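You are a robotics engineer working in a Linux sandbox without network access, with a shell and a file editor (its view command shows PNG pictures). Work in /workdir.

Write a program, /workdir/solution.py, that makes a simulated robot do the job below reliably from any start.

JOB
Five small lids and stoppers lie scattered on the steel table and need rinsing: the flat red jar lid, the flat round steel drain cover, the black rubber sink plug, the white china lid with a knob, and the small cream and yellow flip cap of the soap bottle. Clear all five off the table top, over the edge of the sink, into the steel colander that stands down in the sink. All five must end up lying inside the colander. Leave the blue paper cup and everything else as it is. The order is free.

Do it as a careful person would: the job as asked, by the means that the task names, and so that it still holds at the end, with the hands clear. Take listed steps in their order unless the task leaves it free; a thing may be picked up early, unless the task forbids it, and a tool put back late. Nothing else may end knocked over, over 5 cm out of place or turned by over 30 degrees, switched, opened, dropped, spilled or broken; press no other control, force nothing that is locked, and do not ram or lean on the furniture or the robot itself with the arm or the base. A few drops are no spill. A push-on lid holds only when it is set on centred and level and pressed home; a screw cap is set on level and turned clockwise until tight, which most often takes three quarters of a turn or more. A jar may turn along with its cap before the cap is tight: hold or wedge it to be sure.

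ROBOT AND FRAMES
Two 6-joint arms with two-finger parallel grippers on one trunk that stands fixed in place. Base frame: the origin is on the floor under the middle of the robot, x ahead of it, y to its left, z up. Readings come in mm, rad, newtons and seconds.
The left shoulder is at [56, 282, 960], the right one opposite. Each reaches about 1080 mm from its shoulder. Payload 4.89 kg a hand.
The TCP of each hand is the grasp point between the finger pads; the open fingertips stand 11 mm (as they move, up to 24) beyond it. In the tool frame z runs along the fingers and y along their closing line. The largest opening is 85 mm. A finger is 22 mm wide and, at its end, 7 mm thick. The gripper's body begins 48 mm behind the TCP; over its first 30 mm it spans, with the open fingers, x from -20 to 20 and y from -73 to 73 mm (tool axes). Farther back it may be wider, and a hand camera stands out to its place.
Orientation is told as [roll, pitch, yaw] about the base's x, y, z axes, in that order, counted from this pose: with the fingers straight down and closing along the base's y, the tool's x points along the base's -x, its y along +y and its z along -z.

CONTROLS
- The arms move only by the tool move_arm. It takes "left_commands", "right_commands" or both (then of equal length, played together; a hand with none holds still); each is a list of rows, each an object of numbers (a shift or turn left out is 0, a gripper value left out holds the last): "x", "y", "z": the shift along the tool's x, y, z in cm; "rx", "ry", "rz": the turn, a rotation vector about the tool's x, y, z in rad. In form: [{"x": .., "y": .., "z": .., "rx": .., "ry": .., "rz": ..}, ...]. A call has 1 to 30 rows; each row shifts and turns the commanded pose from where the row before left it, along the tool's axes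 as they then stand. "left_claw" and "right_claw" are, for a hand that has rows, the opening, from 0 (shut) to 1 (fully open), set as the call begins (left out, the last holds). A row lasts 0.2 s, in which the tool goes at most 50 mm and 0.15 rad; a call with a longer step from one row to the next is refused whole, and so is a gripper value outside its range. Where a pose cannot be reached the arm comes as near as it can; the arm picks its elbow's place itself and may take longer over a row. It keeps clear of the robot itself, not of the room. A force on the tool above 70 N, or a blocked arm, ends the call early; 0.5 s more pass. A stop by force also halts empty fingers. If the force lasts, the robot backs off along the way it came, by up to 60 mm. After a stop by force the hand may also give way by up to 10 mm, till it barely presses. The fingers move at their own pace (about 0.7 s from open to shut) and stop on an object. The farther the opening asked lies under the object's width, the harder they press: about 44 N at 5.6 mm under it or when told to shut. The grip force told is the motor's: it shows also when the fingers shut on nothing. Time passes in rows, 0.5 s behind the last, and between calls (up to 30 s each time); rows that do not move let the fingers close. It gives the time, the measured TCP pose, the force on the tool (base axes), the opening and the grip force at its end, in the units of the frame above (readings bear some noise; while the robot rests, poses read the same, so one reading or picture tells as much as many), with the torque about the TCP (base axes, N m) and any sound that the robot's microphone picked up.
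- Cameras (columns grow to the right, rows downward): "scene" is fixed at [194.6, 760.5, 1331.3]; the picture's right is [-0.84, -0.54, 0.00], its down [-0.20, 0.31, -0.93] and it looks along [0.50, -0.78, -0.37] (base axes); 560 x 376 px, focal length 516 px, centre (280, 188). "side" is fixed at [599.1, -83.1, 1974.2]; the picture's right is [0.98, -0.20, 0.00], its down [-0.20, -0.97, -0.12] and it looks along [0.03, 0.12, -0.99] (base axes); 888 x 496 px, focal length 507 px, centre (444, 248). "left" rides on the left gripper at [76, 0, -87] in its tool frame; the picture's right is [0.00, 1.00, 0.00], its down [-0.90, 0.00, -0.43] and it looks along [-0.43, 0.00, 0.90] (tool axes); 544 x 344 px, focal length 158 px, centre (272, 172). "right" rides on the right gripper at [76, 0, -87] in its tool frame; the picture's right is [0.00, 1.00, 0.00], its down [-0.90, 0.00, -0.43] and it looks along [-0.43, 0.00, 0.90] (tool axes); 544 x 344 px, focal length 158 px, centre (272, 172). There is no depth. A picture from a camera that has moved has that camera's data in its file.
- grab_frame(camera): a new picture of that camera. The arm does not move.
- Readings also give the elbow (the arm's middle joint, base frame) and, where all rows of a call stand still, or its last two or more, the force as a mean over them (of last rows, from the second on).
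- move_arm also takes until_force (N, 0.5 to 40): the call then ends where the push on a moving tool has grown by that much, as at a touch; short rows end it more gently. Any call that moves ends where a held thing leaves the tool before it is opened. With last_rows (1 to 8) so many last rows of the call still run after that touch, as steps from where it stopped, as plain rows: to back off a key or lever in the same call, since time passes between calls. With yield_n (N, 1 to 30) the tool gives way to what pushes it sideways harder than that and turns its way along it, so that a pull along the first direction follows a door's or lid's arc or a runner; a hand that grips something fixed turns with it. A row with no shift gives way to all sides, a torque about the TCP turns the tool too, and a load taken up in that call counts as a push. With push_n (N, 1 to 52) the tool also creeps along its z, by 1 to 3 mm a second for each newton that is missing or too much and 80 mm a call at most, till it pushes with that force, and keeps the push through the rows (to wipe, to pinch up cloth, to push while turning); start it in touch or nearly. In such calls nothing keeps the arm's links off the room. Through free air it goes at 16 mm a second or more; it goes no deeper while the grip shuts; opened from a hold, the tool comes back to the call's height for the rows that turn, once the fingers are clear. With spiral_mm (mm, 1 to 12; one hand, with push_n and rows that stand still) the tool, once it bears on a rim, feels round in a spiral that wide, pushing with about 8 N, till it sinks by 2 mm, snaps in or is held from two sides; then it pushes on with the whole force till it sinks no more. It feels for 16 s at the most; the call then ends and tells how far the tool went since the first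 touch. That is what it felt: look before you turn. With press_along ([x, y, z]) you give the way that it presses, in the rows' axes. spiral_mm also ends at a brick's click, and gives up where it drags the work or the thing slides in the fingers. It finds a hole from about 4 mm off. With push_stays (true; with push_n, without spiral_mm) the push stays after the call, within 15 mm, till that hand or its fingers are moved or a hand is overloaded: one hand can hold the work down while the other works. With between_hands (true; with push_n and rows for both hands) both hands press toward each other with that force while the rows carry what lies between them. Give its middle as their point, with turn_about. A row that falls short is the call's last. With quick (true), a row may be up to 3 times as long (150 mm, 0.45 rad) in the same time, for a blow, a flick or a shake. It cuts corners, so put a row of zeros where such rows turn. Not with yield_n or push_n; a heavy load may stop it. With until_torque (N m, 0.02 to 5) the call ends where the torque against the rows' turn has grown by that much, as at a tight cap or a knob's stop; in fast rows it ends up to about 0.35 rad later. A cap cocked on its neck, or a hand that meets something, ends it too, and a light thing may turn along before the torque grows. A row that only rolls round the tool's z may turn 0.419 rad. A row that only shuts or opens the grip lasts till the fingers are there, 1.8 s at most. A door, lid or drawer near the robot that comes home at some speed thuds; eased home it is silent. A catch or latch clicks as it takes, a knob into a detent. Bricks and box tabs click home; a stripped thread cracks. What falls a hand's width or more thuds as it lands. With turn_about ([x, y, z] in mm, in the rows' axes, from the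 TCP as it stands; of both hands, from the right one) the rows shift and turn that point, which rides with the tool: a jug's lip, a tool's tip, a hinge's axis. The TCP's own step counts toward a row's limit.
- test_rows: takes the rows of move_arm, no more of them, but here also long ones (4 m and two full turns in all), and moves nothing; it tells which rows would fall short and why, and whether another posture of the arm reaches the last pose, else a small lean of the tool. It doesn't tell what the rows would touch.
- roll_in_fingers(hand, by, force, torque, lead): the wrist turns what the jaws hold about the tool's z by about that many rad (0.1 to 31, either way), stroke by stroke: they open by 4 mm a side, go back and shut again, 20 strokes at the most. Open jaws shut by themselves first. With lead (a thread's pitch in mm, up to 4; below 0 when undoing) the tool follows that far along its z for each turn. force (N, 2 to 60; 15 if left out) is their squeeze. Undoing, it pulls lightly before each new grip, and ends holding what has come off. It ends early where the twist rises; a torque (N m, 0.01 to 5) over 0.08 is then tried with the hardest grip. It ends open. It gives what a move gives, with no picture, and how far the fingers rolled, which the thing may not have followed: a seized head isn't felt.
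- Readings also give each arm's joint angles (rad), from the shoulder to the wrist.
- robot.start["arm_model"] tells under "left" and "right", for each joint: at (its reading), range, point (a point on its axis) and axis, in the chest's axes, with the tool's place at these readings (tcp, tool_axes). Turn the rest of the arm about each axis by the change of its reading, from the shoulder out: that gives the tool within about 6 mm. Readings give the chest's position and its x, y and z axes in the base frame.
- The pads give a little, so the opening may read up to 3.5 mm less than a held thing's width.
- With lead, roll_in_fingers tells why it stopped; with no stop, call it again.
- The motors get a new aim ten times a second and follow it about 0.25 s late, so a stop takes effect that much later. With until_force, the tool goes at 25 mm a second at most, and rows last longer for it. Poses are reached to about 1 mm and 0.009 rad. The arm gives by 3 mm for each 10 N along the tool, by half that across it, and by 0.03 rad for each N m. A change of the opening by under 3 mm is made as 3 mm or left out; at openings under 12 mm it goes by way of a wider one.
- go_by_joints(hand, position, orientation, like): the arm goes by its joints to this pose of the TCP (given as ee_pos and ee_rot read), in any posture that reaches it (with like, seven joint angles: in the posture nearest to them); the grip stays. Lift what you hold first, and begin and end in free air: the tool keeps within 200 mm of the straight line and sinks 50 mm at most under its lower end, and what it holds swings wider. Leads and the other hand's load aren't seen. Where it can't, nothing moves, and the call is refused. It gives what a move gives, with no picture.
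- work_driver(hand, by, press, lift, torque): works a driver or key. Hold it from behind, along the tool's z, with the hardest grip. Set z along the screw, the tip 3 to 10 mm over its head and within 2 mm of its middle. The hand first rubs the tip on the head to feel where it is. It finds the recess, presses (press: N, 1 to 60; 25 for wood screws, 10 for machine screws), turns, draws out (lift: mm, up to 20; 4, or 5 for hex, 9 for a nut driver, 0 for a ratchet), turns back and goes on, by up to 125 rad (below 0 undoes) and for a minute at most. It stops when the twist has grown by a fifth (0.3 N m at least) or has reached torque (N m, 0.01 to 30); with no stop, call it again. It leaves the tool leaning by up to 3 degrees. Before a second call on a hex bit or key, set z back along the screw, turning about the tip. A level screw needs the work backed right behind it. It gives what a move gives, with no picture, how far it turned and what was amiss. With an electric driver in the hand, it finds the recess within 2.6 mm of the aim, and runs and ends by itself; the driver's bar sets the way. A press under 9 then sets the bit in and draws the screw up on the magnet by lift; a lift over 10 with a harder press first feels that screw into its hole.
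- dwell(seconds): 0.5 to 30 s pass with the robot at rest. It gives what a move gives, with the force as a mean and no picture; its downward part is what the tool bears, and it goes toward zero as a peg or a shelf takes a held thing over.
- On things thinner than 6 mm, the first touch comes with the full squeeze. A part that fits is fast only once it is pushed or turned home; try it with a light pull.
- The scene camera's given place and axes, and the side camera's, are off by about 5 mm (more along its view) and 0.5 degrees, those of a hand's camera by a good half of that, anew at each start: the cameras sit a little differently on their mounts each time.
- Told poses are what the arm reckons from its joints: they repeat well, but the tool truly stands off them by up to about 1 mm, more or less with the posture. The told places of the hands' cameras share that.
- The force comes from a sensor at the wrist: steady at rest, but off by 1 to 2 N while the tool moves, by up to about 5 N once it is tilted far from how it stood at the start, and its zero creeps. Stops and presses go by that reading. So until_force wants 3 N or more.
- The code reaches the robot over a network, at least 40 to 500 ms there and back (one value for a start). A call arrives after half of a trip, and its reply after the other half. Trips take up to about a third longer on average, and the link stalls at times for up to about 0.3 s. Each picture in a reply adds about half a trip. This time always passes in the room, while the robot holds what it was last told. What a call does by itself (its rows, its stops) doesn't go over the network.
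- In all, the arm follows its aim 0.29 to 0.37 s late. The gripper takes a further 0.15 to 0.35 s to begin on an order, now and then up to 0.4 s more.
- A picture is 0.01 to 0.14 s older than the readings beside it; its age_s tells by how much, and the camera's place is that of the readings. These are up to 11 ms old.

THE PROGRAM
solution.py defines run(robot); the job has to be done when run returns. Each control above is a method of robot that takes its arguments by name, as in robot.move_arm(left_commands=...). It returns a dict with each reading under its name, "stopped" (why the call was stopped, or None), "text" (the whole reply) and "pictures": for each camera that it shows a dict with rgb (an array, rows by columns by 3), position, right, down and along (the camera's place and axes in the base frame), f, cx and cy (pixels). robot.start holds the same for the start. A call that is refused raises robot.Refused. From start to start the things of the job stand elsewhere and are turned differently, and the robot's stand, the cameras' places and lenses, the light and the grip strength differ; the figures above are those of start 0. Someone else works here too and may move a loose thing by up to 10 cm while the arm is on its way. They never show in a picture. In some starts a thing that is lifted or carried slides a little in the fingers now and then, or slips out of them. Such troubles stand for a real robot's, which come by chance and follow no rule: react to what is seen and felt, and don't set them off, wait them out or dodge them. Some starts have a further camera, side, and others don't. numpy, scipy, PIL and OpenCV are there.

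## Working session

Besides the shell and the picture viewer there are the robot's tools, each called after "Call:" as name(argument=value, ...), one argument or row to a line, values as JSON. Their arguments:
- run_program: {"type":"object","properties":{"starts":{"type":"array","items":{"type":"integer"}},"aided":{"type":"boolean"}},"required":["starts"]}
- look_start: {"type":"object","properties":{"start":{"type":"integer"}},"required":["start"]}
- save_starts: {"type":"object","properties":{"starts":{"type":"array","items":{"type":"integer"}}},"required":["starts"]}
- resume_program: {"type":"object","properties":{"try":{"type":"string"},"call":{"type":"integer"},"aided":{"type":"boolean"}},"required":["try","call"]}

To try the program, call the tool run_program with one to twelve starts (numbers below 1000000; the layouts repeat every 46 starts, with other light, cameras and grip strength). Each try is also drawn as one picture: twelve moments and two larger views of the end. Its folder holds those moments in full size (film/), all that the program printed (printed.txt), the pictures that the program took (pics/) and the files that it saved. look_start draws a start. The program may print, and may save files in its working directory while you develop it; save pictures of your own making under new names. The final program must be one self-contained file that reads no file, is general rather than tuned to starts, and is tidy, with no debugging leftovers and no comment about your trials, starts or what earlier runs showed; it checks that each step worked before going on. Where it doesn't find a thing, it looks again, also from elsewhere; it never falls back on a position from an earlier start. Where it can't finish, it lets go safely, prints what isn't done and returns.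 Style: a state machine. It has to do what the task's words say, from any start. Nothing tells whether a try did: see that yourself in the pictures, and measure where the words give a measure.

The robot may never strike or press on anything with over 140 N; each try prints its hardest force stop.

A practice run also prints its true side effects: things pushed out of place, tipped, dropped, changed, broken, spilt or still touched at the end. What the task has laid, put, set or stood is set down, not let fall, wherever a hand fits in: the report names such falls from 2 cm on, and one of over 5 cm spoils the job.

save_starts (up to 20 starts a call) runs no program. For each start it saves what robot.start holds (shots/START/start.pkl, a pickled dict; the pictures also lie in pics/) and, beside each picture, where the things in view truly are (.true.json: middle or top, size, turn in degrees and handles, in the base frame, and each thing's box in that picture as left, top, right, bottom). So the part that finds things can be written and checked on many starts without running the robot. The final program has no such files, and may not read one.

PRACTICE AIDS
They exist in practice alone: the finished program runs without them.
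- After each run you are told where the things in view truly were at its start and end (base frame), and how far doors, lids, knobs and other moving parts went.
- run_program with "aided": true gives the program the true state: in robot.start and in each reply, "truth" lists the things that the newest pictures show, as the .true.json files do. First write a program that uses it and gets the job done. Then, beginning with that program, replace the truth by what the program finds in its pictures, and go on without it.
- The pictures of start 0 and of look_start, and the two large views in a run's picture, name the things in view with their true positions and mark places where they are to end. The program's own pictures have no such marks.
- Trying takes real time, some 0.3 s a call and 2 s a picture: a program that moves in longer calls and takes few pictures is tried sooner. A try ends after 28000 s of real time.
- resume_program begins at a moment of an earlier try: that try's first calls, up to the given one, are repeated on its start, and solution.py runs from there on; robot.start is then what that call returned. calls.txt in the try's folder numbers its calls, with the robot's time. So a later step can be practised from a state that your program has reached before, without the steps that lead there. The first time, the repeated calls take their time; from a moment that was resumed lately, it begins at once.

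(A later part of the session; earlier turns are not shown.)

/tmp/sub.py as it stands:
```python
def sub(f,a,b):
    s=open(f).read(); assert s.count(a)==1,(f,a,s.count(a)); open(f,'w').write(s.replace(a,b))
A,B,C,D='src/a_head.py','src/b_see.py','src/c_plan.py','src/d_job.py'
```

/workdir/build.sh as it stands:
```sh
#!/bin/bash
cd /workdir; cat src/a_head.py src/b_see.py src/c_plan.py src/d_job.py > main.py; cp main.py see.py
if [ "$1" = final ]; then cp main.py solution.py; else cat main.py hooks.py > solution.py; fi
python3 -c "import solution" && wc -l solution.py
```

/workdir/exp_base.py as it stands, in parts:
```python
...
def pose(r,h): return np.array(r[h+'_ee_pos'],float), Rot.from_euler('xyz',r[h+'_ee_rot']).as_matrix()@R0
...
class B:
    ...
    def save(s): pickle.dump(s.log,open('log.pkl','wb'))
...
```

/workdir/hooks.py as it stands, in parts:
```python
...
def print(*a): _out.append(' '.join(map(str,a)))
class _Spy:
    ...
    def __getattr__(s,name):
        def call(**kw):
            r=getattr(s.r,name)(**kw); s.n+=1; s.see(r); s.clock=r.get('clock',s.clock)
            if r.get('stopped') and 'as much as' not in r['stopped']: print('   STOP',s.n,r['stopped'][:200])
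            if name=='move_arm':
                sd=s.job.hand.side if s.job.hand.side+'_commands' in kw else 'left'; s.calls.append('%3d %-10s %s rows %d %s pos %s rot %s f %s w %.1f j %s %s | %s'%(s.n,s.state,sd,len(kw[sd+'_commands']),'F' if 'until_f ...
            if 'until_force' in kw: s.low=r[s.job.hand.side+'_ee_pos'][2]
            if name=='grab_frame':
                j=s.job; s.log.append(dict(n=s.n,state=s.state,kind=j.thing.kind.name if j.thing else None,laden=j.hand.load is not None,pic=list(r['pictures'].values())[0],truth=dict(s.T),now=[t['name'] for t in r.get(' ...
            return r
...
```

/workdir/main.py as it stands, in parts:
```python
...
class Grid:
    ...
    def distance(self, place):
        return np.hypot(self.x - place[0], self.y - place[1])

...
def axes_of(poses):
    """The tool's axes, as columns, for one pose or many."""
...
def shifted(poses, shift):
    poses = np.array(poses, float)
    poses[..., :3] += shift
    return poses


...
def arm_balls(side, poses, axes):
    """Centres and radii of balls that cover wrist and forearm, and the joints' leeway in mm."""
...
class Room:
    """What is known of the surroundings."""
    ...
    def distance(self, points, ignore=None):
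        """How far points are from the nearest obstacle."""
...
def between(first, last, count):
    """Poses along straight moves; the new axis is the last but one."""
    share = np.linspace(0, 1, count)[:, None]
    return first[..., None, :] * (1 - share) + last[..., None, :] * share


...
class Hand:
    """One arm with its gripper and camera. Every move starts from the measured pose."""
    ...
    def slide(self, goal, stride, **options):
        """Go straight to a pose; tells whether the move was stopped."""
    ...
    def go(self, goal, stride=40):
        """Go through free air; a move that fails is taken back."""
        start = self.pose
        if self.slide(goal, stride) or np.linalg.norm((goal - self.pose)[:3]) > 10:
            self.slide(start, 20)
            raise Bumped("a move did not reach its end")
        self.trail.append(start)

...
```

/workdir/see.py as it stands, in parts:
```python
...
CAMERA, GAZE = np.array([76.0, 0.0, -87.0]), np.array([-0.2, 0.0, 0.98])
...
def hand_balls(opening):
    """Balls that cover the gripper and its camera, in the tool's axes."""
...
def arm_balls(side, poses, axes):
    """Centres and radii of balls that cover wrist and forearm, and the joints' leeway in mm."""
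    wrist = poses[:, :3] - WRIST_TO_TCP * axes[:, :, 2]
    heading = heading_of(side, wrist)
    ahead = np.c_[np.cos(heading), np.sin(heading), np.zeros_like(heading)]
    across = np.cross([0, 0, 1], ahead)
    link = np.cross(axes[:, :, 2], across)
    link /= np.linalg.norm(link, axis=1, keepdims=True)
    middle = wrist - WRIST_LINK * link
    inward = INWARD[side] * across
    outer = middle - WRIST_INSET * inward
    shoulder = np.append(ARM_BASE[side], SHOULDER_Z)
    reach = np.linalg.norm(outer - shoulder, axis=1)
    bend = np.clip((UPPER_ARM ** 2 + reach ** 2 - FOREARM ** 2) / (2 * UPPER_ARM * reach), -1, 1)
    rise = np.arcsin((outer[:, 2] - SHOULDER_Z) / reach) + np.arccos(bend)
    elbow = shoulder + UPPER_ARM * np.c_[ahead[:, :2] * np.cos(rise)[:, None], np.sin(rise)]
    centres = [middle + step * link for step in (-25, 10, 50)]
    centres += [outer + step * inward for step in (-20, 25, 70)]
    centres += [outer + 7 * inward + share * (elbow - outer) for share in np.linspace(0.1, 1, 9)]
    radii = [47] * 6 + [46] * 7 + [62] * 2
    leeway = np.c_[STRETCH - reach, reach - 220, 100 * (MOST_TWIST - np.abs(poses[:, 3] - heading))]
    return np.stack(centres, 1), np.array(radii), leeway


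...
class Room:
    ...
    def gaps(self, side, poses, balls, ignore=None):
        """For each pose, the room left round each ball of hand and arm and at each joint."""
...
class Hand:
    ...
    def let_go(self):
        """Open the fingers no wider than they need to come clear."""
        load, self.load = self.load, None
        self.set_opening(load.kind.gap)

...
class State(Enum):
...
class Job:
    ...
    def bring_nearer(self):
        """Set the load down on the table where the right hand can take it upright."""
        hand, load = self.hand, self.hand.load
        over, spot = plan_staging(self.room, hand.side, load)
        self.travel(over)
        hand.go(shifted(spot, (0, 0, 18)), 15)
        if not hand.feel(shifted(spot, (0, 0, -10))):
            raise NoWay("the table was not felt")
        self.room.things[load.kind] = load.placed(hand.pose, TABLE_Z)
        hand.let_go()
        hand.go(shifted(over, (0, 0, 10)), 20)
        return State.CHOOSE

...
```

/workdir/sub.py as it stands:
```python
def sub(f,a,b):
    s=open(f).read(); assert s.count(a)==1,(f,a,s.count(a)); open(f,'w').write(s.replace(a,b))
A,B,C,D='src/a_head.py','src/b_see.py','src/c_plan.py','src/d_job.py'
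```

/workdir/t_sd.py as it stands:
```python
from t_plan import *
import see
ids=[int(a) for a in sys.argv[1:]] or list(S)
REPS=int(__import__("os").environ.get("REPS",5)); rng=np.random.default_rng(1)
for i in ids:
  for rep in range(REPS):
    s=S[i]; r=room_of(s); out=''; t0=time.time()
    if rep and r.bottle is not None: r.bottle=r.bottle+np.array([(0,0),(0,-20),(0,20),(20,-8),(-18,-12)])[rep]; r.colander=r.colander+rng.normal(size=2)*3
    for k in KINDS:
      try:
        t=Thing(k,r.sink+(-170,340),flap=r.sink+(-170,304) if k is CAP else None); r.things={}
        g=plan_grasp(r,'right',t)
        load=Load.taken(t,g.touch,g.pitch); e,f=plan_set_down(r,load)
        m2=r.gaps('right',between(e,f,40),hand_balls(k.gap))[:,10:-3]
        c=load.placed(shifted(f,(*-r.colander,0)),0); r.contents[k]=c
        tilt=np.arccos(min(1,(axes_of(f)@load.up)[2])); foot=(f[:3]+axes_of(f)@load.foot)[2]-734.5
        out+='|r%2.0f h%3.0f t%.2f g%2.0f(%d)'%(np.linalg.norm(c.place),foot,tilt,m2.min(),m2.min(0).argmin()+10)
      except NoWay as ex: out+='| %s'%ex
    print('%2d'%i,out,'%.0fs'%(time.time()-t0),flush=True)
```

```bash
cd /workdir && sed -n '52,62p' runs/016_start75/moves.txt | cut -c1-330; ls runs/017_start75/pics; sed -n '10,16p' runs/016_start75/trace.txt | cut -c1-160; cat > t_arm.py <<'EOF'
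from main import *
np.set_printoptions(precision=0,suppress=True,linewidth=200)
r=Room(np.array([845.,-287.])); r.colander=np.array([908.,-316]); r.bottle=np.array([591.,-414]); r.bottle_doubt=11
import sys
p=np.array([eval(sys.argv[1])],float)
c,rad,l=arm_balls('right',p,axes_of(p))
d=r.distance(c[0])-rad
for a,b,e in zip(c[0],rad,d): print(a,a[:2]-r.sink,b,'gap %.0f'%e)
EOF
python3 t_arm.py "[929.48,-312.62,765.76,-2.03,0.15,0.51]"
```

```text
 71 APPROACH   right rows 7   pos [611.5, -287.7, 1134.3] rot [-0.009, 0.026, -0.021] f [-0.3, 0.5, 0.2] w 84.8 j [0.0, 0.157, 0.0, 1.415, 1.546, 1.58, 0.021] [ 612.1  -286.15 1134.09   -0.03   -0.03   -0.01] |  
 72 APPROACH   right rows 5   pos [480.8, -300.2, 1225.2] rot [0.002, 0.005, -0.004] f [-0.3, 0.2, 0.4] w 84.8 j [-0.035, -0.152, 0.0, 1.497, 1.34, 1.569, -0.031] [ 480 -300 1225    0    0    0] |  
 73 APPROACH   left rows 16   pos [930.5, 141.0, 978.2] rot [0.004, -0.222, -0.161] f [0.0, 0.7, 0.2] w 85.3 j [0.164, 1.018, 0.0, 0.532, 1.77, 1.574, 0.003] [931.47 140.64 978.96  -0.16   0.22  -0.04] |  
 75 GRASP      left rows 1   pos [930.7, 141.4, 978.1] rot [0.002, -0.223, -0.161] f [0.1, 0.5, -0.2] w 44.3 j [0.164, 1.016, 0.0, 0.536, 1.775, 1.573, 0.003] [931.47 140.64 978.96  -0.16   0.22  -0.04] |  
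 76 GRASP      left rows 1   pos [933.8, 141.0, 978.8] rot [0.002, -0.224, -0.169] f [-0.1, 0.8, -0.1] w 44.3 j [0.162, 1.03, 0.0, 0.506, 1.759, 1.571, -0.007] [933.24 140.51 978.96  -0.16   0.22  -0.04] |  
 77 GRASP      left rows 13 F pos [942.2, 139.3, 939.4] rot [0.0, -0.223, -0.159] f [1.0, 0.3, 1.5] w 44.3 j [0.162, 1.072, 0.0, 0.525, 1.82, 1.571, 0.003] [944.08 138.72 930.96  -0.16   0.22  -0.04] | stopped in row 13 (left hand): the force on the tool changed by as much as was asked; the commanded  
 78 GRASP      left rows 1   pos [942.0, 139.0, 943.8] rot [0.002, -0.223, -0.161] f [0.1, 0.6, -0.4] w 44.3 j [0.164, 1.07, 0.0, 0.517, 1.812, 1.573, 0.003] [942.2  139.3  943.4   -0.16   0.22  -0.04] |  
 79 GRASP      left rows 1   pos [942.0, 139.0, 944.0] rot [0.0, -0.223, -0.159] f [0.1, 0.7, 0.8] w 24.0 j [0.164, 1.07, 0.0, 0.517, 1.81, 1.573, 0.003] [942.2  139.3  943.4   -0.16   0.22  -0.04] |  
 80 GRASP      left rows 4   pos [933.4, 140.6, 986.9] rot [0.002, -0.225, -0.17] f [0.1, 0.4, -0.8] w 25.1 j [0.162, 1.028, 0.0, 0.489, 1.744, 1.571, -0.005] [933.24 140.51 986.96  -0.16   0.22  -0.04] |  
 81 BRING_NEARER left rows 8   pos [662.8, 58.2, 988.0] rot [-0.002, -0.229, -0.543] f [0.1, 0.6, -0.5] w 24.0 j [0.332, 0.419, 0.0, 1.534, 2.176, 1.522, -0.206] [662.55  59.56 989.    -0.55   0.19  -0.12] |  
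 82 BRING_NEARER left rows 2   pos [662.7, 60.4, 962.6] rot [0.004, -0.227, -0.545] f [0.1, 0.5, -0.4] w 24.0 j [0.33, 0.442, 0.0, 1.573, 2.238, 1.527, -0.209] [662.55  59.56 962.    -0.55   0.19  -0.12] |  
059_scene.json
059_scene.png
060_right.json
060_right.png
 47  86s CHOOSE       steel drain cover right pitch 0.22 yaw 0.38 -> APPROACH
 47  95s APPROACH     [731  -6]e[4 2] -> GRASP
 51 105s GRASP        w 48.9 true [721.0, -10.0, 940.0] tilt 0 -> CARRY
 57 113s CARRY        col [ 908 -319]e[ 0 -3] floor [ 940.19 -325.57  767.53   -0.46    0.26    0.43] -> SET_DOWN
   STOP 64 stopped in row 15 (right hand): the arm was blocked (forearm on something outside); the commanded pose is now the measured one
 62 128s SET_DOWN     steel drain cover high 11.5 tilt 0 -> VERIFY
 67 130s VERIFY       steel drain cover in [ 937 -314]e[ 0 -3] out - z 738.0 tilt 0 -> CHOOSE
[ 772. -409.  966.] [ -73. -122.] 47 gap 50
[ 806. -415.  968.] [ -39. -128.] 47 gap 47
[ 846. -422.  971.] [   1. -135.] 47 gap 44
[ 770. -565.  968.] [ -75. -278.] 47 gap 14
[ 778. -520.  968.] [ -67. -233.] 47 gap 17
[ 786. -476.  968.] [ -59. -189.] 47 gap 17
[ 741. -532.  986.] [-104. -245.] 46 gap 36
[ 702. -525. 1007.] [-143. -238.] 46 gap 49
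[ 664. -519. 1028.] [-181. -232.] 46 gap 23
[ 626. -512. 1049.] [-219. -225.] 46 gap 7
[ 587. -505. 1070.] [-258. -218.] 46 gap 2
[ 549. -499. 1090.] [-296. -212.] 46 gap 6
[ 511. -492. 1111.] [-334. -205.] 46 gap 24
[ 473. -485. 1132.] [-372. -198.] 62 gap 36
[ 434. -479. 1153.] [-411. -192.] 62 gap 71
```

```bash
cd /workdir && ls runs/015_start75/film; python3 -c "
from PIL import Image; import glob
for f in sorted(glob.glob('runs/017_start75/pics/*.png')): print(f,Image.open(f).size)
print(Image.open('runs/017_start75/film.png').size)"
```

```text
00_0s.png
01_18s.png
02_45s.png
03_67s.png
04_86s.png
05_123s.png
06_148s.png
07_190s.png
08_228s.png
09_269s.png
10_336s.png
11_380s.png
runs/017_start75/pics/059_scene.png (560, 376)
runs/017_start75/pics/060_right.png (544, 344)
(1280, 1000)
```

```bash
cd /workdir && sed -n '42,50p' runs/016_start75/moves.txt | cut -c1-400; python3 t_arm.py "[940.19,-325.57,779,-0.46,0.26,0.43]"; cat > solution.py <<'EOF'
def run(robot):
    print(robot.start['text'][:1000].split('right_ee_pos')[1])
    robot.grab_frame(camera='scene')
    try: robot.grab_frame(camera='side')
    except robot.Refused: pass
EOF
```

```text
 58 CARRY      right rows 2   pos [724.4, -9.1, 1019.9] rot [0.002, -0.225, 0.377] f [-0.3, 0.0, -0.6] w 48.9 j [0.38, 0.585, 0.0, 1.196, 2.005, 1.569, 0.003] [ 724.2    -8.9  1020.      0.38    0.21    0.08] |  
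 59 CARRY      right rows 10   pos [898.4, -327.0, 1020.0] rot [0.499, -0.044, -0.47] f [-0.5, 0.9, -0.4] w 48.9 j [-0.182, 0.724, 0.0, 1.014, 1.932, 1.107, 0.325] [ 898.65 -327.18 1020.     -0.46    0.26    0.43] |  
 60 CARRY      right rows 3   pos [899.0, -327.1, 930.1] rot [0.497, -0.042, -0.477] f [0.0, 0.6, 0.4] w 48.1 j [-0.18, 0.787, 0.0, 1.14, 2.124, 1.108, 0.332] [ 898.65 -327.18  930.     -0.46    0.26    0.43] |  
 62 CARRY      right rows 1   pos [899.9, -325.1, 929.8] rot [0.496, -0.031, -0.468] f [0.0, 0.5, 0.2] w 48.1 j [-0.178, 0.794, 0.0, 1.124, 2.101, 1.107, 0.325] [ 899.83 -324.94  930.     -0.46    0.26    0.43] |  
 63 SET_DOWN   right rows 30 F pos [927.5, -325.5, 814.9] rot [0.498, -0.04, -0.468] f [-0.3, 0.4, -0.3] w 48.1 j [-0.173, 0.984, 0.0, 1.086, 2.264, 1.108, 0.332] [ 943.17 -325.61  755.53   -0.46    0.26    0.43] |  
 64 SET_DOWN   right rows 15 F pos [944.9, -327.4, 779.0] rot [0.503, -0.063, -0.478] f [-1.2, 0.7, -0.4] w 48.1 j [-0.171, 1.072, 0.0, 1.026, 2.318, 1.112, 0.344] [ 943.17 -325.61  755.53   -0.46    0.26    0.43] | stopped in row 15 (right hand): the arm was blocked (forearm on something outside); the commanded po 
 66 SET_DOWN   right rows 1   pos [946.4, -327.9, 779.4] rot [0.503, -0.065, -0.478] f [0.2, 0.8, 0.3] w 62.1 j [-0.171, 1.068, 0.0, 1.026, 2.32, 1.112, 0.344] [ 943.17 -325.61  755.53   -0.46    0.26    0.43] |  
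 67 SET_DOWN   right rows 8   pos [899.5, -324.9, 928.1] rot [0.496, -0.042, -0.475] f [0.4, 0.8, 0.1] w 62.1 j [-0.178, 0.791, 0.0, 1.138, 2.126, 1.11, 0.333] [ 899.83 -324.94  930.     -0.46    0.26    0.43] |  
 68 VERIFY     right rows 1   pos [899.6, -324.8, 928.4] rot [0.496, -0.034, -0.475] f [-0.1, 1.3, 0.0] w 84.8 j [-0.178, 0.794, 0.0, 1.129, 2.11, 1.108, 0.333] [ 899.83 -324.94  930.     -0.46    0.26    0.43] |  
[ 759. -404.  967.] [ -86. -117.] 47 gap 53
[ 793. -410.  973.] [ -52. -123.] 47 gap 53
[ 832. -417.  981.] [ -13. -130.] 47 gap 55
[ 757. -560.  971.] [ -88. -273.] 47 gap 17
[ 765. -516.  971.] [ -80. -229.] 47 gap 20
[ 772. -472.  971.] [ -73. -185.] 47 gap 21
[ 728. -528.  991.] [-117. -241.] 46 gap 41
[ 691. -522. 1013.] [-154. -235.] 46 gap 38
[ 653. -515. 1035.] [-192. -228.] 46 gap 17
[ 615. -509. 1057.] [-230. -222.] 46 gap 5
[ 578. -502. 1079.] [-267. -215.] 46 gap 1
[ 540. -496. 1101.] [-305. -209.] 46 gap 8
[ 502. -489. 1123.] [-343. -202.] 46 gap 29
[ 465. -483. 1145.] [-380. -196.] 62 gap 44
[ 427. -476. 1167.] [-418. -189.] 62 gap 81
```

Call:
resume_program(
  try="015_start75",
  call=42,
)

```text
start 75: the program ran to its end; ended at 80 s after 2 calls; force stops 0; side effects: mustard jar/cap is still touched; picture: runs/018_start75/film.png
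truly, at the start (base frame, mm): sink plug middle [941.0, 141.0, 918.0], turned -150.0 degrees; colander middle [908.0, -316.0, 775.0], turned 99.0 degrees; sugar bowl lid middle [698.0, 412.0, 922.0], turned -97.0 degrees; soap bottle cap middle [858.0, 50.0, 918.0], turned -90.0 degrees; red jar lid middle [598.0, 80.0, 907.0], turned -90.0 degrees; steel drain cover middle [727.0, -8.0, 907.0], turned 24.0 degrees; dish soap bottle middle [591.0, -414.0, 1029.0], turned 81.0 degrees; paper cup middle [798.0, 380.0, 947.0], turned -90.0 degrees; soap bottle flip lid middle [858.0, 14.0, 927.0], turned to 152.0 degrees (shut 0.0, open 165.0)
truly, at the end (base frame, mm): sink plug middle [941.0, 141.0, 918.0], turned -150.0 degrees; colander middle [908.0, -316.0, 775.0], turned 99.0 degrees; sugar bowl lid middle [698.0, 412.0, 922.0], turned -97.0 degrees; soap bottle cap middle [858.0, 50.0, 918.0], turned -90.0 degrees; red jar lid middle [937.0, -298.0, 754.0], turned 117.0 degrees; steel drain cover middle [727.0, -8.0, 907.0], turned 24.0 degrees; tap lever middle [1047.0, -305.0, 1003.0], turned to 0.0 degrees (shut 0.0, open 42.0); sink overflow tube middle [1127.0, -293.0, 971.0], turned -76.0 degrees; tap temperature knob middle [1058.0, -353.0, 1003.0], turned to -0.0 degrees (shut 0.0, open 90.0); sponge middle [1012.0, -524.0, 920.0]; soap bottle flip lid middle [858.0, 14.0, 927.0], turned to 152.0 degrees (shut 0.0, open 165.0); can opener crank middle [403.0, 943.0, 1017.0], turned to 0.0 degrees (shut 0.0, open 360.0); paper cup middle [798.0, 380.0, 947.0], turned -90.0 degrees; dish soap bottle middle [591.0, -414.0, 1029.0], turned 81.0 degrees; tap spout middle [1032.0, -314.0, 1200.0], turned to 0.0 degrees (shut 0.0, open 140.0)
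truly, parts that move: soap bottle flip lid turns from 0 (shut) to 165 (open) degrees: 152 at the start, 152 to 152 on the way, 152 at the end; can opener crank turns from 0 (shut) to 360 (open) degrees: 0 at the start, 0 to 0 on the way, 0 at the end; tap spout turns from 0 (shut) to 140 (open) degrees: 0 at the start, 0 to 0 on the way, 0 at the end; tap lever turns from 0 (shut) to 42 (open) degrees: 0 at the start, 0 to 0 on the way, 0 at the end; tap temperature knob turns from 0 (shut) to 90 (open) degrees: -0 at the start, -0 to -0 on the way, -0 at the end
: [932.3, -312.1, 766.2]
right_ee_rot: [-0.099, 0.525, -2.053]
right_ft_force: [0.4, 1.1, -0.2]
right_wrist_torque: [-0.08, 0.04, 0.0]
right_width: 52.1
right_gripper_force: 32.5
right_joint angles: [-0.173, 1.114, 0.0, 0.939, 2.117, 1.04, 1.871]
right_elbow: [437.0, -479.0, 1148.0]
right joints allow a turn about the tool's z of: [1.047, -4.887]
the right forearm leant on something, up to 46 N
chest position: [-1.6, 0.8, 960.0]
chest axes: [[1.0, -0.0001, 0.0019], [0.0001, 1.0, -0.0009], [-0.0019, 0.0009, 1.0]]
hardest press of base, trunk or arm so far: 45 N
```

```bash
cd /workdir && ls runs/018_start75/pics runs/018_start75/film; python3 -c "
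from PIL import Image; import glob
ims=[Image.open(f).convert('RGB') for f in sorted(glob.glob('runs/018_start75/pics/*.png'))]
ims=[i.resize((i.width*2,i.height*2),Image.BICUBIC) if i.width<600 else i for i in ims]
W=max(i.width for i in ims); o=Image.new('RGB',(W,sum(i.height for i in ims))); y=0
for i in ims: o.paste(i,(0,y)); y+=i.height
o.save('tmp.png')"
```

```text
runs/018_start75/film:
00_0s.png
01_5s.png
02_10s.png
03_25s.png
04_31s.png
05_40s.png
06_45s.png
07_52s.png
08_62s.png
09_75s.png
10_79s.png
11_80s.png

runs/018_start75/pics:
055_scene.json
055_scene.png
056_side.json
056_side.png
```

View /workdir/tmp.png

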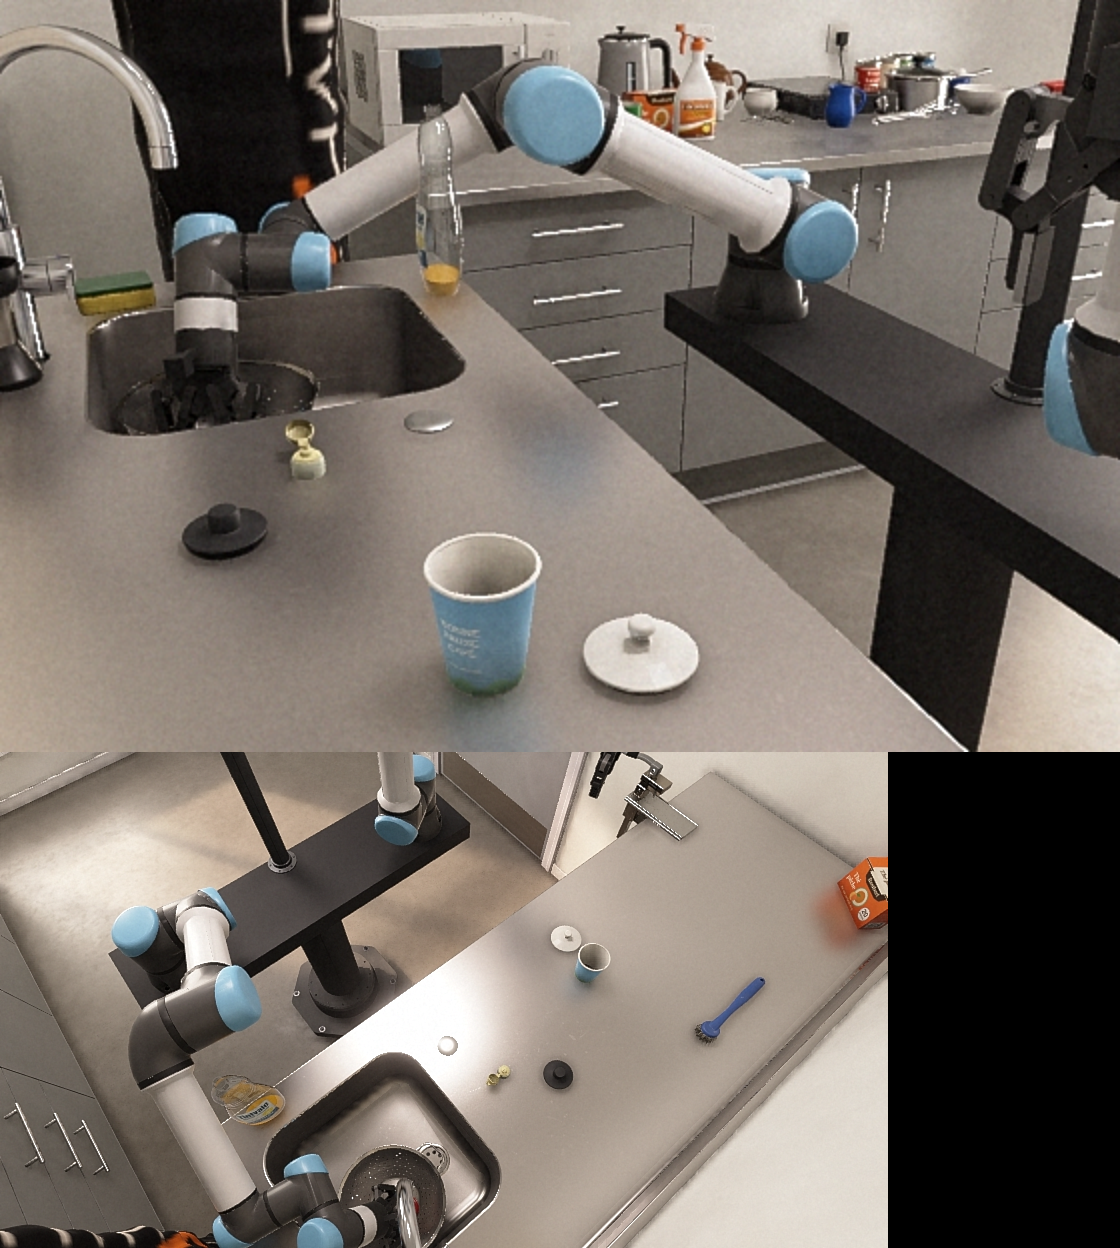

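View /workdir/runs/018_start75/film.png

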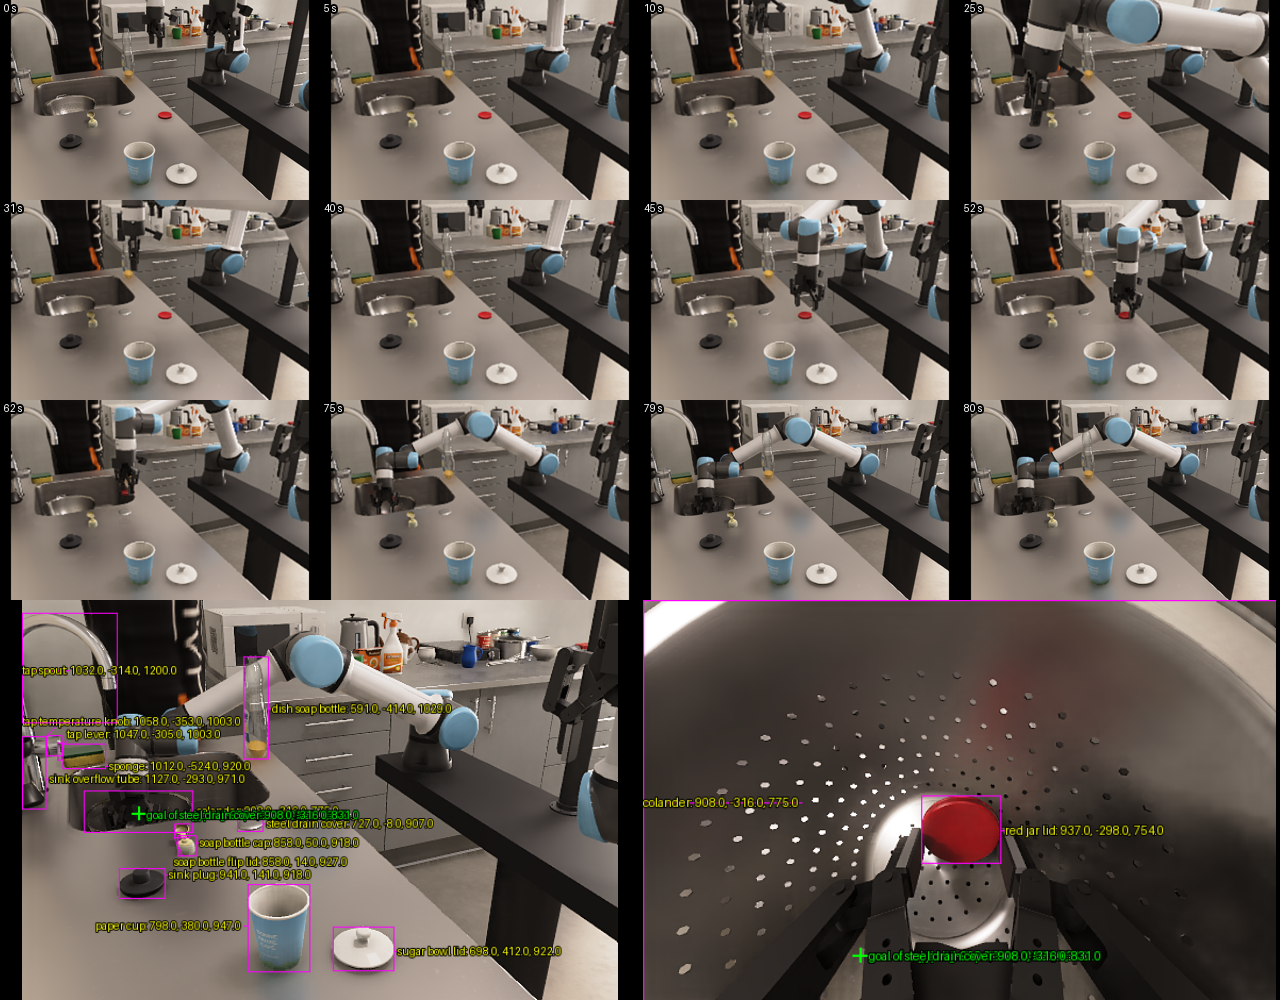

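```bash
cd /workdir && cat > exp_arm.py <<'EOF'

def run(robot):
    import re
    np.set_printoptions(precision=0,suppress=True)
    last={}
    class R:
        start=robot.start; Refused=robot.Refused
        def __getattr__(s,n):
            def f(**k):
                r=getattr(robot,n)(**k); last['r']=r; return r
            return f
    L,H=Hand(R(),'left'),Hand(R(),'right')
    def outer(h):
        c,_,_=arm_balls(h.side,h.pose[None],axes_of(h.pose[None])); return c[0]
    def lean(): return re.findall(r'.*leant.*',last['r']['text']),(last['r']['stopped'] or '')[:70]
    L.go(np.array([600,640,1200,0.3,0,0.])); L.go(np.array([900,660,1100,0.3,1.25,0.35]))
    z=1100-(outer(L)[3,2]-985); L.go(np.array([900,660,z,0.3,1.25,0.35]))
    for i in range(14):
        L.slide(shifted(L.pose,(0,0,-4)),4); print('L outer',outer(L)[3],lean(),last['r']['chest axes'][0])
        if any(lean()): break
    L.slide(shifted(L.pose,(0,0,120)),30)
    # forearm against the bottle, from its inner side
    H.go(np.array([700,0,1150,0.4,0,0.])); H.go(np.array([930,-20,1100,0.4,0.6,0.]))
    H.go(np.array([930,-60,950,0.4,0.6,0.]))
    for i in range(16):
        H.slide(shifted(H.pose,(0,-6,0)),6); c=outer(H)[6:]
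        r=robot.grab_frame(camera='scene'); t=[t for t in r['truth'] if 'soap bottle'==t['name'][-11:]]
        b=np.array([591,-414.]); line=between(c[0],c[-1],200); k=np.argmin(np.linalg.norm(line[:,:2]-b,axis=1))
        print('R axis-bottle %.0f z %.0f'%(np.linalg.norm(line[k,:2]-b),line[k,2]),[(q['centre'],q['tilt']) for q in t])
        if t and (t[0]['tilt']>0 or abs(t[0]['centre'][1]+414)>1): break
EOF
cat main.py exp_arm.py > solution.py; python3 - <<'EOF'
from main import *
np.set_printoptions(precision=0,suppress=True)
for y in (-20,-60,-150):
  p=np.array([[930,y,950,0.4,0.6,0.]]); c=arm_balls('right',p,axes_of(p))[0][0][6:]; b=np.array([591,-414.]); line=between(c[0],c[-1],200); k=np.argmin(np.linalg.norm(line[:,:2]-b,axis=1)); print(np.linalg.norm(line[k,:2]-b),line[k])
EOF
```

```text
177.53382664791943 [ 532. -247. 1153.]
153.89291698713717 [ 546. -267. 1158.]
96.39643294188156 [ 574. -319. 1158.]
```

```bash
cd /workdir && python3 - <<'EOF'
from sub import *
sub('exp_arm.py','''    H.go(np.array([700,0,1150,0.4,0,0.])); H.go(np.array([930,-20,1100,0.4,0.6,0.]))
    H.go(np.array([930,-60,950,0.4,0.6,0.]))
''','''    H.go(np.array([600,-250,1225,-0.4,0,0.])); H.go(np.array([760,-320,1150,-0.46,0.15,0.4])); H.go(np.array([890,-325,1020,-0.46,0.15,0.48]))
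    H.go(np.array([900,-325,930,-0.46,0.15,0.48])); H.go(np.array([915,-320,800,-0.46,0.15,0.5]),15)
''')
sub('exp_arm.py','''H.slide(shifted(H.pose,(0,-6,0)),6);''','''H.slide(np.array([915,-320,800-i*1.3,-0.46,0.15,0.48-0.025*i]),6);''')
EOF
cat main.py exp_arm.py > solution.py
```

```text
(no output)
```

Call:
run_program(
  starts=[75],
  aided=true,
)

```text
start 75: the program ran to its end; ended at 31 s after 28 calls; force stops 0; side effects: dish soap is still touched; picture: runs/019_start75/film.png
truly, at the start (base frame, mm): sink plug middle [941.0, 141.0, 918.0], turned -150.0 degrees; colander middle [908.0, -316.0, 775.0], turned 99.0 degrees; sugar bowl lid middle [698.0, 412.0, 922.0], turned -97.0 degrees; soap bottle cap middle [858.0, 50.0, 918.0], turned -90.0 degrees; red jar lid middle [598.0, 80.0, 907.0], turned -90.0 degrees; steel drain cover middle [727.0, -8.0, 907.0], turned 24.0 degrees; dish soap bottle middle [591.0, -414.0, 1029.0], turned 81.0 degrees; paper cup middle [798.0, 380.0, 947.0], turned -90.0 degrees; soap bottle flip lid middle [858.0, 14.0, 927.0], turned to 152.0 degrees (shut 0.0, open 165.0)
truly, at the end (base frame, mm): sink plug middle [941.0, 141.0, 918.0], turned -150.0 degrees; colander middle [908.0, -316.0, 775.0], turned 99.0 degrees; sugar bowl lid middle [698.0, 412.0, 922.0], turned -97.0 degrees; soap bottle cap middle [858.0, 50.0, 918.0], turned -90.0 degrees; red jar lid middle [598.0, 80.0, 907.0], turned -90.0 degrees; steel drain cover middle [727.0, -8.0, 907.0], turned 24.0 degrees; tap lever middle [1047.0, -305.0, 1003.0], turned to 0.0 degrees (shut 0.0, open 42.0); tap temperature knob middle [1058.0, -353.0, 1003.0], turned to -0.0 degrees (shut 0.0, open 90.0); sponge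 middle [1012.0, -524.0, 920.0]; sink overflow tube middle [1127.0, -293.0, 971.0], turned -76.0 degrees; dish brush middle [1090.0, 580.0, 924.0], turned -90.0 degrees; paper cup middle [798.0, 380.0, 947.0], turned -90.0 degrees; soap bottle flip lid middle [858.0, 14.0, 927.0], turned to 152.0 degrees (shut 0.0, open 165.0); dish soap bottle middle [591.0, -410.0, 1030.0], turned 81.0 degrees; tap spout middle [1032.0, -314.0, 1200.0], turned to 0.0 degrees (shut 0.0, open 140.0)
truly, parts that move: soap bottle flip lid turns from 0 (shut) to 165 (open) degrees: 152 at the start, 152 to 152 on the way, 152 at the end; can opener crank turns from 0 (shut) to 360 (open) degrees: 0 at the start, 0 to 0 on the way, 0 at the end; can opener head slides from 0 (shut) to 100 (open) mm: -0 at the start, -0 to -0 on the way, -0 at the end; tap spout turns from 0 (shut) to 140 (open) degrees: 0 at the start, 0 to 0 on the way, 0 at the end; tap lever turns from 0 (shut) to 42 (open) degrees: 0 at the start, 0 to 0 on the way, 0 at the end; tap temperature knob turns from 0 (shut) to 90 (open) degrees: -0 at the start, -0 to -0 on the way, -0 at the end
L outer [580. 720. 979.] ([], '') [1.0, 0.0, 0.0]
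L outer [580. 721. 975.] ([], '') [1.0, 0.0, 0.0]
L outer [580. 720. 971.] (['the left forearm leant on something, up to 6 N'], '') [1.0, 0.0, 0.0001]
R axis-bottle 94 z 1101 [([591.0, -414.0, 1029.0], 0)]
R axis-bottle 90 z 1102 [([591.0, -414.0, 1029.0], 0)]
R axis-bottle 86 z 1102 [([591.0, -414.0, 1029.0], 0)]
R axis-bottle 83 z 1103 [([591.0, -414.0, 1029.0], 0)]
R axis-bottle 79 z 1101 [([591.0, -414.0, 1029.0], 0)]
R axis-bottle 75 z 1102 [([591.0, -414.0, 1029.0], 0)]
R axis-bottle 73 z 1102 [([591.0, -414.0, 1029.0], 0)]
R axis-bottle 66 z 1102 [([591.0, -410.0, 1030.0], 2)]
```

```bash
cd /workdir; python3 - <<'EOF'
s=open('exp_arm.py').read(); s=s[:s.index("    L.go(np.array([600,640")]
s+='''    L.go(np.array([540,590,1200,0.4,0,0.]))
    H.go(np.array([650,0,1200,0.3,0,0.])); p=np.array([930,45,1120,0.4,1.2,0.5]); H.go(p)
    H.go(shifted(p,(0,0,985-outer(H)[3,2]))); print(outer(H)[:7])
    for i in range(16):
        H.slide(shifted(H.pose,(0,0,-4)),4); print('R outer',outer(H)[3,2],lean(),last['r']['right_ft_force'][2])
        if any(lean()): break
    H.slide(shifted(H.pose,(0,0,120)),30)
'''
open('exp_arm.py','w').write(s)
from main import *
np.set_printoptions(precision=0,suppress=True)
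p=np.array([[930,45,1000,0.4,1.2,0.5]]); print(arm_balls('right',p,axes_of(p))[0][0][:8])
EOF
cat main.py exp_arm.py > solution.py
```

```text
[[ 683.  -56.  944.]
 [ 692.  -53.  978.]
 [ 702.  -49. 1017.]
 [ 741. -199.  968.]
 [ 726. -156.  968.]
 [ 711. -114.  968.]
 [ 700. -185.  988.]
 [ 664. -198. 1009.]]
```

```bash
cd /workdir && python3 - <<'EOF'
s=open('exp_arm.py').read(); s=s[:s.index("    H.go(np.array([650,0,1200")]
s+='''    H.go(np.array([600,-250,1225,-0.4,0,0.])); H.go(np.array([720,-250,1100,-0.1,0.05,0.45])); H.go(np.array([816,-280,950,-0.1,0.05,0.48]))
    H.go(np.array([816,-250,785,-0.1,0.05,0.5]),15)
    for i in range(16):
        H.slide(np.array([816,-250,780,-0.1,0.05,0.52+0.025*i]),4); print('R outer',outer(H)[3],outer(H)[5,1],lean(),last['r']['right_ft_force'][2],last['r']['chest axes'][0][2],last['r']['chest axes'][1][2])
        if any(lean()): break
    H.slide(shifted(H.pose,(0,-30,150)),30)
'''
open('exp_arm.py','w').write(s)
EOF
cat main.py exp_arm.py > solution.py
```

```text
(no output)
```

Call:
run_program(
  starts=[28],
  aided=true,
)

```text
start 28: the program ran to its end; ended at 21 s after 15 calls; force stops 0; side effects: none; picture: runs/020_start28/film.png
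truly, at the start (base frame, mm): sink plug middle [791.0, 260.0, 918.0], turned 102.0 degrees; colander middle [816.0, -298.0, 775.0], turned 68.0 degrees; sugar bowl lid middle [606.0, 392.0, 922.0], turned -47.0 degrees; soap bottle cap middle [901.0, 50.0, 918.0], turned -90.0 degrees; red jar lid middle [641.0, 80.0, 907.0], turned -90.0 degrees; steel drain cover middle [626.0, -46.0, 907.0], turned -43.0 degrees; paper cup middle [841.0, 380.0, 947.0], turned -90.0 degrees
truly, at the end (base frame, mm): sink plug middle [791.0, 260.0, 918.0], turned 102.0 degrees; colander middle [816.0, -298.0, 775.0], turned 68.0 degrees; sugar bowl lid middle [606.0, 392.0, 922.0], turned -47.0 degrees; soap bottle cap middle [901.0, 50.0, 918.0], turned -90.0 degrees; red jar lid middle [641.0, 80.0, 907.0], turned -90.0 degrees; steel drain cover middle [626.0, -46.0, 907.0], turned -43.0 degrees; tap lever middle [1047.0, -305.0, 1003.0], turned to 0.0 degrees (shut 0.0, open 42.0); tap temperature knob middle [1058.0, -353.0, 1003.0], turned to -0.0 degrees (shut 0.0, open 90.0); dish soap bottle middle [884.0, -552.0, 1029.0], turned 103.0 degrees; soap bottle flip lid middle [901.0, 14.0, 927.0], turned to 152.0 degrees (shut 0.0, open 165.0); sink overflow tube middle [1127.0, -293.0, 971.0], turned -76.0 degrees; sponge middle [1012.0, -524.0, 920.0]; tap spout middle [1032.0, -314.0, 1200.0], turned to 0.0 degrees (shut 0.0, open 140.0); trap cup middle [888.0, -186.0, 543.0], turned -90.0 degrees; can opener crank middle [403.0, 943.0, 1017.0], turned to 0.0 degrees (shut 0.0, open 360.0); paper cup middle [841.0, 380.0, 947.0], turned -90.0 degrees
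truly, parts that move: can opener crank turns from 0 (shut) to 360 (open) degrees: 0 at the start, 0 to 0 on the way, 0 at the end; tap spout turns from 0 (shut) to 140 (open) degrees: 0 at the start, 0 to 0 on the way, 0 at the end; tap lever turns from 0 (shut) to 42 (open) degrees: 0 at the start, 0 to 0 on the way, 0 at the end; soap bottle flip lid turns from 0 (shut) to 165 (open) degrees: 152 at the start, 152 to 152 on the way, 152 at the end; tap temperature knob turns from 0 (shut) to 90 (open) degrees: -0 at the start, -0 to -0 on the way, -0 at the end
R outer [ 687. -512.  991.] -422.8847804808408 ([], '') 1.1 0.0 0.0
R outer [ 685. -516.  988.] -426.62847184801456 ([], '') 0.4 0.0 0.0
R outer [ 687. -521.  986.] -432.03650186785364 ([], '') 0.2 -0.0001 0.0
R outer [ 686. -524.  985.] -434.7673454224962 ([], '') 0.6 0.0 0.0
R outer [ 683. -529.  981.] -440.0236357629488 ([], '') 1.1 0.0 0.0
R outer [ 683. -533.  978.] -444.2911767180293 ([], '') 0.9 0.0 0.0
R outer [ 684. -537.  976.] -447.96991238468706 ([], '') 0.7 0.0 0.0
R outer [ 681. -540.  973.] -451.0151671160118 ([], '') 0.8 0.0 0.0
R outer [ 681. -546.  970.] -456.83964162875077 (['the right forearm leant on something, up to 6 N'], '') 0.7 0.0 0.0
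```

```bash
cd /workdir && python3 - <<'EOF'
from sub import *
sub(C,'''for step in (-20, 25, 70)]''','''for step in (5, 40, 70)]''')
sub(C,'''    radii = [47] * 6 + [46] * 7 + [62] * 2
''','''    radii = [47, 47, 47, 71, 60, 47, 60, 52, 46, 46, 46, 46, 46, 62, 62]
''')
sub(D,'''        hand.let_go()
        hand.go(self.entry, 20)
        return State.VERIFY''','''        hand.let_go()
        hand.slide(self.entry, 20)
        return State.VERIFY''')
sub('hooks.py','''            if name=='move_arm':''','''            for l in r.get('text','').split('\\n'):
                if 'leant' in l or 'thud' in l: print('   STOP? ',s.n,l)
            if name=='move_arm':''')
sub('t_sd.py','''    if rep and r.bottle is not None: r.bottle=r.bottle+np.array([(0,0),(0,-20),(0,20),(20,-8),(-18,-12)])[rep]; r.colander=r.colander+rng.normal(size=2)*3
''','''    if r.bottle is not None:
        ab=np.array([*r.bottle,1312,0.9,0,0]); ab=shifted(ab,-axes_of(ab)@CAMERA)
        if r.gaps('right',ab,hand_balls(85)).min()>5: r.bottle_doubt=11; out+='P'
        else: out+=' '
    if rep and r.bottle is not None: r.bottle=r.bottle+np.array([(0,0),(0,-20),(0,20),(20,-8),(-18,-12)])[rep]*(0.2 if r.bottle_doubt<20 else 1); r.colander=r.colander+rng.normal(size=2)*3
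''')
sub('t_sd.py',"out+='|r%2.0f h%3.0f t%.2f g%2.0f(%d)'%(np.linalg.norm(c.place),foot,tilt,m2.min(),m2.min(0).argmin()+10)","out+='|r%2.0f h%3.0f t%.2f y%+.1f g%2.0f(%d)'%(np.linalg.norm(c.place),foot,tilt,f[5],m2.min(),m2.min(0).argmin()+10)")
EOF
./build.sh; (REPS=1 python3 t_sd.py 0 1 2 3 4 5 6 7 8 9 10 11 12 13 14 > tmp/a.txt 2>&1 &) ; REPS=1 python3 t_sd.py 15 16 17 18 19 20 21 22 23 24 25 26 27 28 29 > tmp/b.txt 2>&1; sleep 5; cat tmp/a.txt tmp/b.txt
```

```text
1296 solution.py
Traceback (most recent call last):
  File "/workdir/t_sd.py", line 7, in <module>
    s=S[i]; r=room_of(s); out=''; t0=time.time()
      ~^^^
KeyError: 0
15  |r34 h  3 t0.15 y-0.0 g13(14)|r34 h  4 t0.04 y-0.2 g11(16)|r37 h 13 t0.03 y-0.0 g 9(16)|r36 h 15 t0.18 y-0.1 g11(14)|r35 h  3 t0.15 y-0.1 g 3(16) 4s
16  |r33 h  3 t0.11 y-0.0 g14(14)|r34 h  3 t0.04 y-0.2 g13(14)|r37 h 12 t0.01 y-0.0 g10(16)|r35 h 10 t0.16 y-0.0 g12(14)|r35 h  2 t0.15 y-0.1 g 2(16) 4s
17  |r34 h  6 t0.16 y-0.1 g11(18)|r34 h  3 t0.13 y-0.3 g 4(16)|r37 h 13 t0.11 y-0.1 g11(22)|r36 h 17 t0.13 y-0.1 g13(14)|r34 h  5 t0.25 y-0.2 g 8(22) 4s
18 P|r34 h  9 t0.29 y-0.2 g 6(29)|r34 h  5 t0.21 y-0.4 g 2(16)|r36 h 15 t0.13 y-0.1 g 9(28)|r37 h 15 t0.27 y-0.2 g10(29)|r34 h  7 t0.28 y-0.3 g 4(16) 3s
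19  |r34 h  6 t0.15 y-0.1 g 9(22)|r35 h  5 t0.21 y-0.0 g 6(22)|r35 h 10 t0.13 y-0.1 g10(22)|r36 h 17 t0.13 y-0.1 g 9(22)|r35 h  6 t0.28 y-0.3 g 8(22) 3s
20  |r34 h  4 t0.06 y+0.0 g13(22)|r34 h  1 t0.05 y-0.2 g11(16)|r37 h 12 t0.05 y-0.1 g11(16)|r36 h 15 t0.06 y+0.0 g14(14)|r35 h  3 t0.21 y-0.2 g 9(16) 4s
21  |r34 h  3 t0.03 y+0.0 g13(14)|r35 h  2 t0.04 y-0.2 g14(16)|r36 h 10 t0.03 y+0.0 g11(16)|r35 h 14 t0.07 y-0.0 g13(14)|r35 h  2 t0.15 y-0.1 g 3(16) 4s
22  |r34 h  2 t0.05 y+0.0 g13(14)|r34 h  2 t0.03 y-0.2 g14(16)|r36 h 10 t0.03 y+0.0 g11(16)|r36 h 16 t0.03 y-0.0 g14(22)|r35 h  2 t0.14 y+0.1 g 2(16) 3s
23  |r34 h  2 t0.03 y-0.0 g16(14)|r34 h  3 t0.04 y+0.2 g14(22)|r36 h 10 t0.02 y+0.0 g10(16)|r36 h 13 t0.07 y-0.0 g13(14)|r34 h  2 t0.14 y+0.1 g 4(16) 2s
24  |r33 h  8 t0.25 y-0.1 g 6(22)|r34 h  4 t0.18 y-0.3 g 3(16)|r37 h 14 t0.08 y-0.1 g 7(16)|r36 h 17 t0.22 y-0.1 g 9(22)|r34 h  6 t0.25 y-0.2 g 3(16) 4s
25 P|r33 h 17 t0.51 y-0.5 g 0(18)|r34 h 17 t0.54 y-0.6 g 0(16)|r38 h 20 t0.30 y-0.3 g 1(29)|r38 h 25 t0.41 y-0.4 g 1(30)|r34 h 14 t0.55 y-0.5 g 0(29) 12s
26  |r33 h 10 t0.29 y-0.3 g 8(22)|r35 h  4 t0.18 y-0.3 g 1(16)|r36 h 14 t0.11 y-0.1 g10(22)|r37 h 13 t0.29 y-0.3 g 4(22)|r35 h  7 t0.34 y-0.3 g 8(22) 2s
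27  |r34 h  6 t0.09 y-0.0 g11(22)|r34 h  2 t0.09 y-0.2 g 8(16)|r37 h 11 t0.08 y-0.1 g 9(22)|r36 h 15 t0.04 y-0.0 g13(22)|r35 h  4 t0.24 y-0.2 g 9(16) 3s
28  |r34 h  3 t0.01 y-0.0 g21(18)|r35 h  2 t0.04 y-0.2 g15(16)|r36 h 11 t0.03 y-0.0 g11(16)|r36 h 16 t0.01 y-0.0 g15(14)|r34 h  2 t0.14 y-0.0 g 3(16) 3s
29 P|r30 h 14 t0.62 y+0.5 g 0(29)|r30 h 15 t0.52 y+0.5 g 0(29)|r39 h 21 t0.30 y+0.3 g 3(18)|r39 h 24 t0.42 y+0.4 g 4(29)|r33 h 14 t0.55 y+0.6 g 3(29) 8s
```

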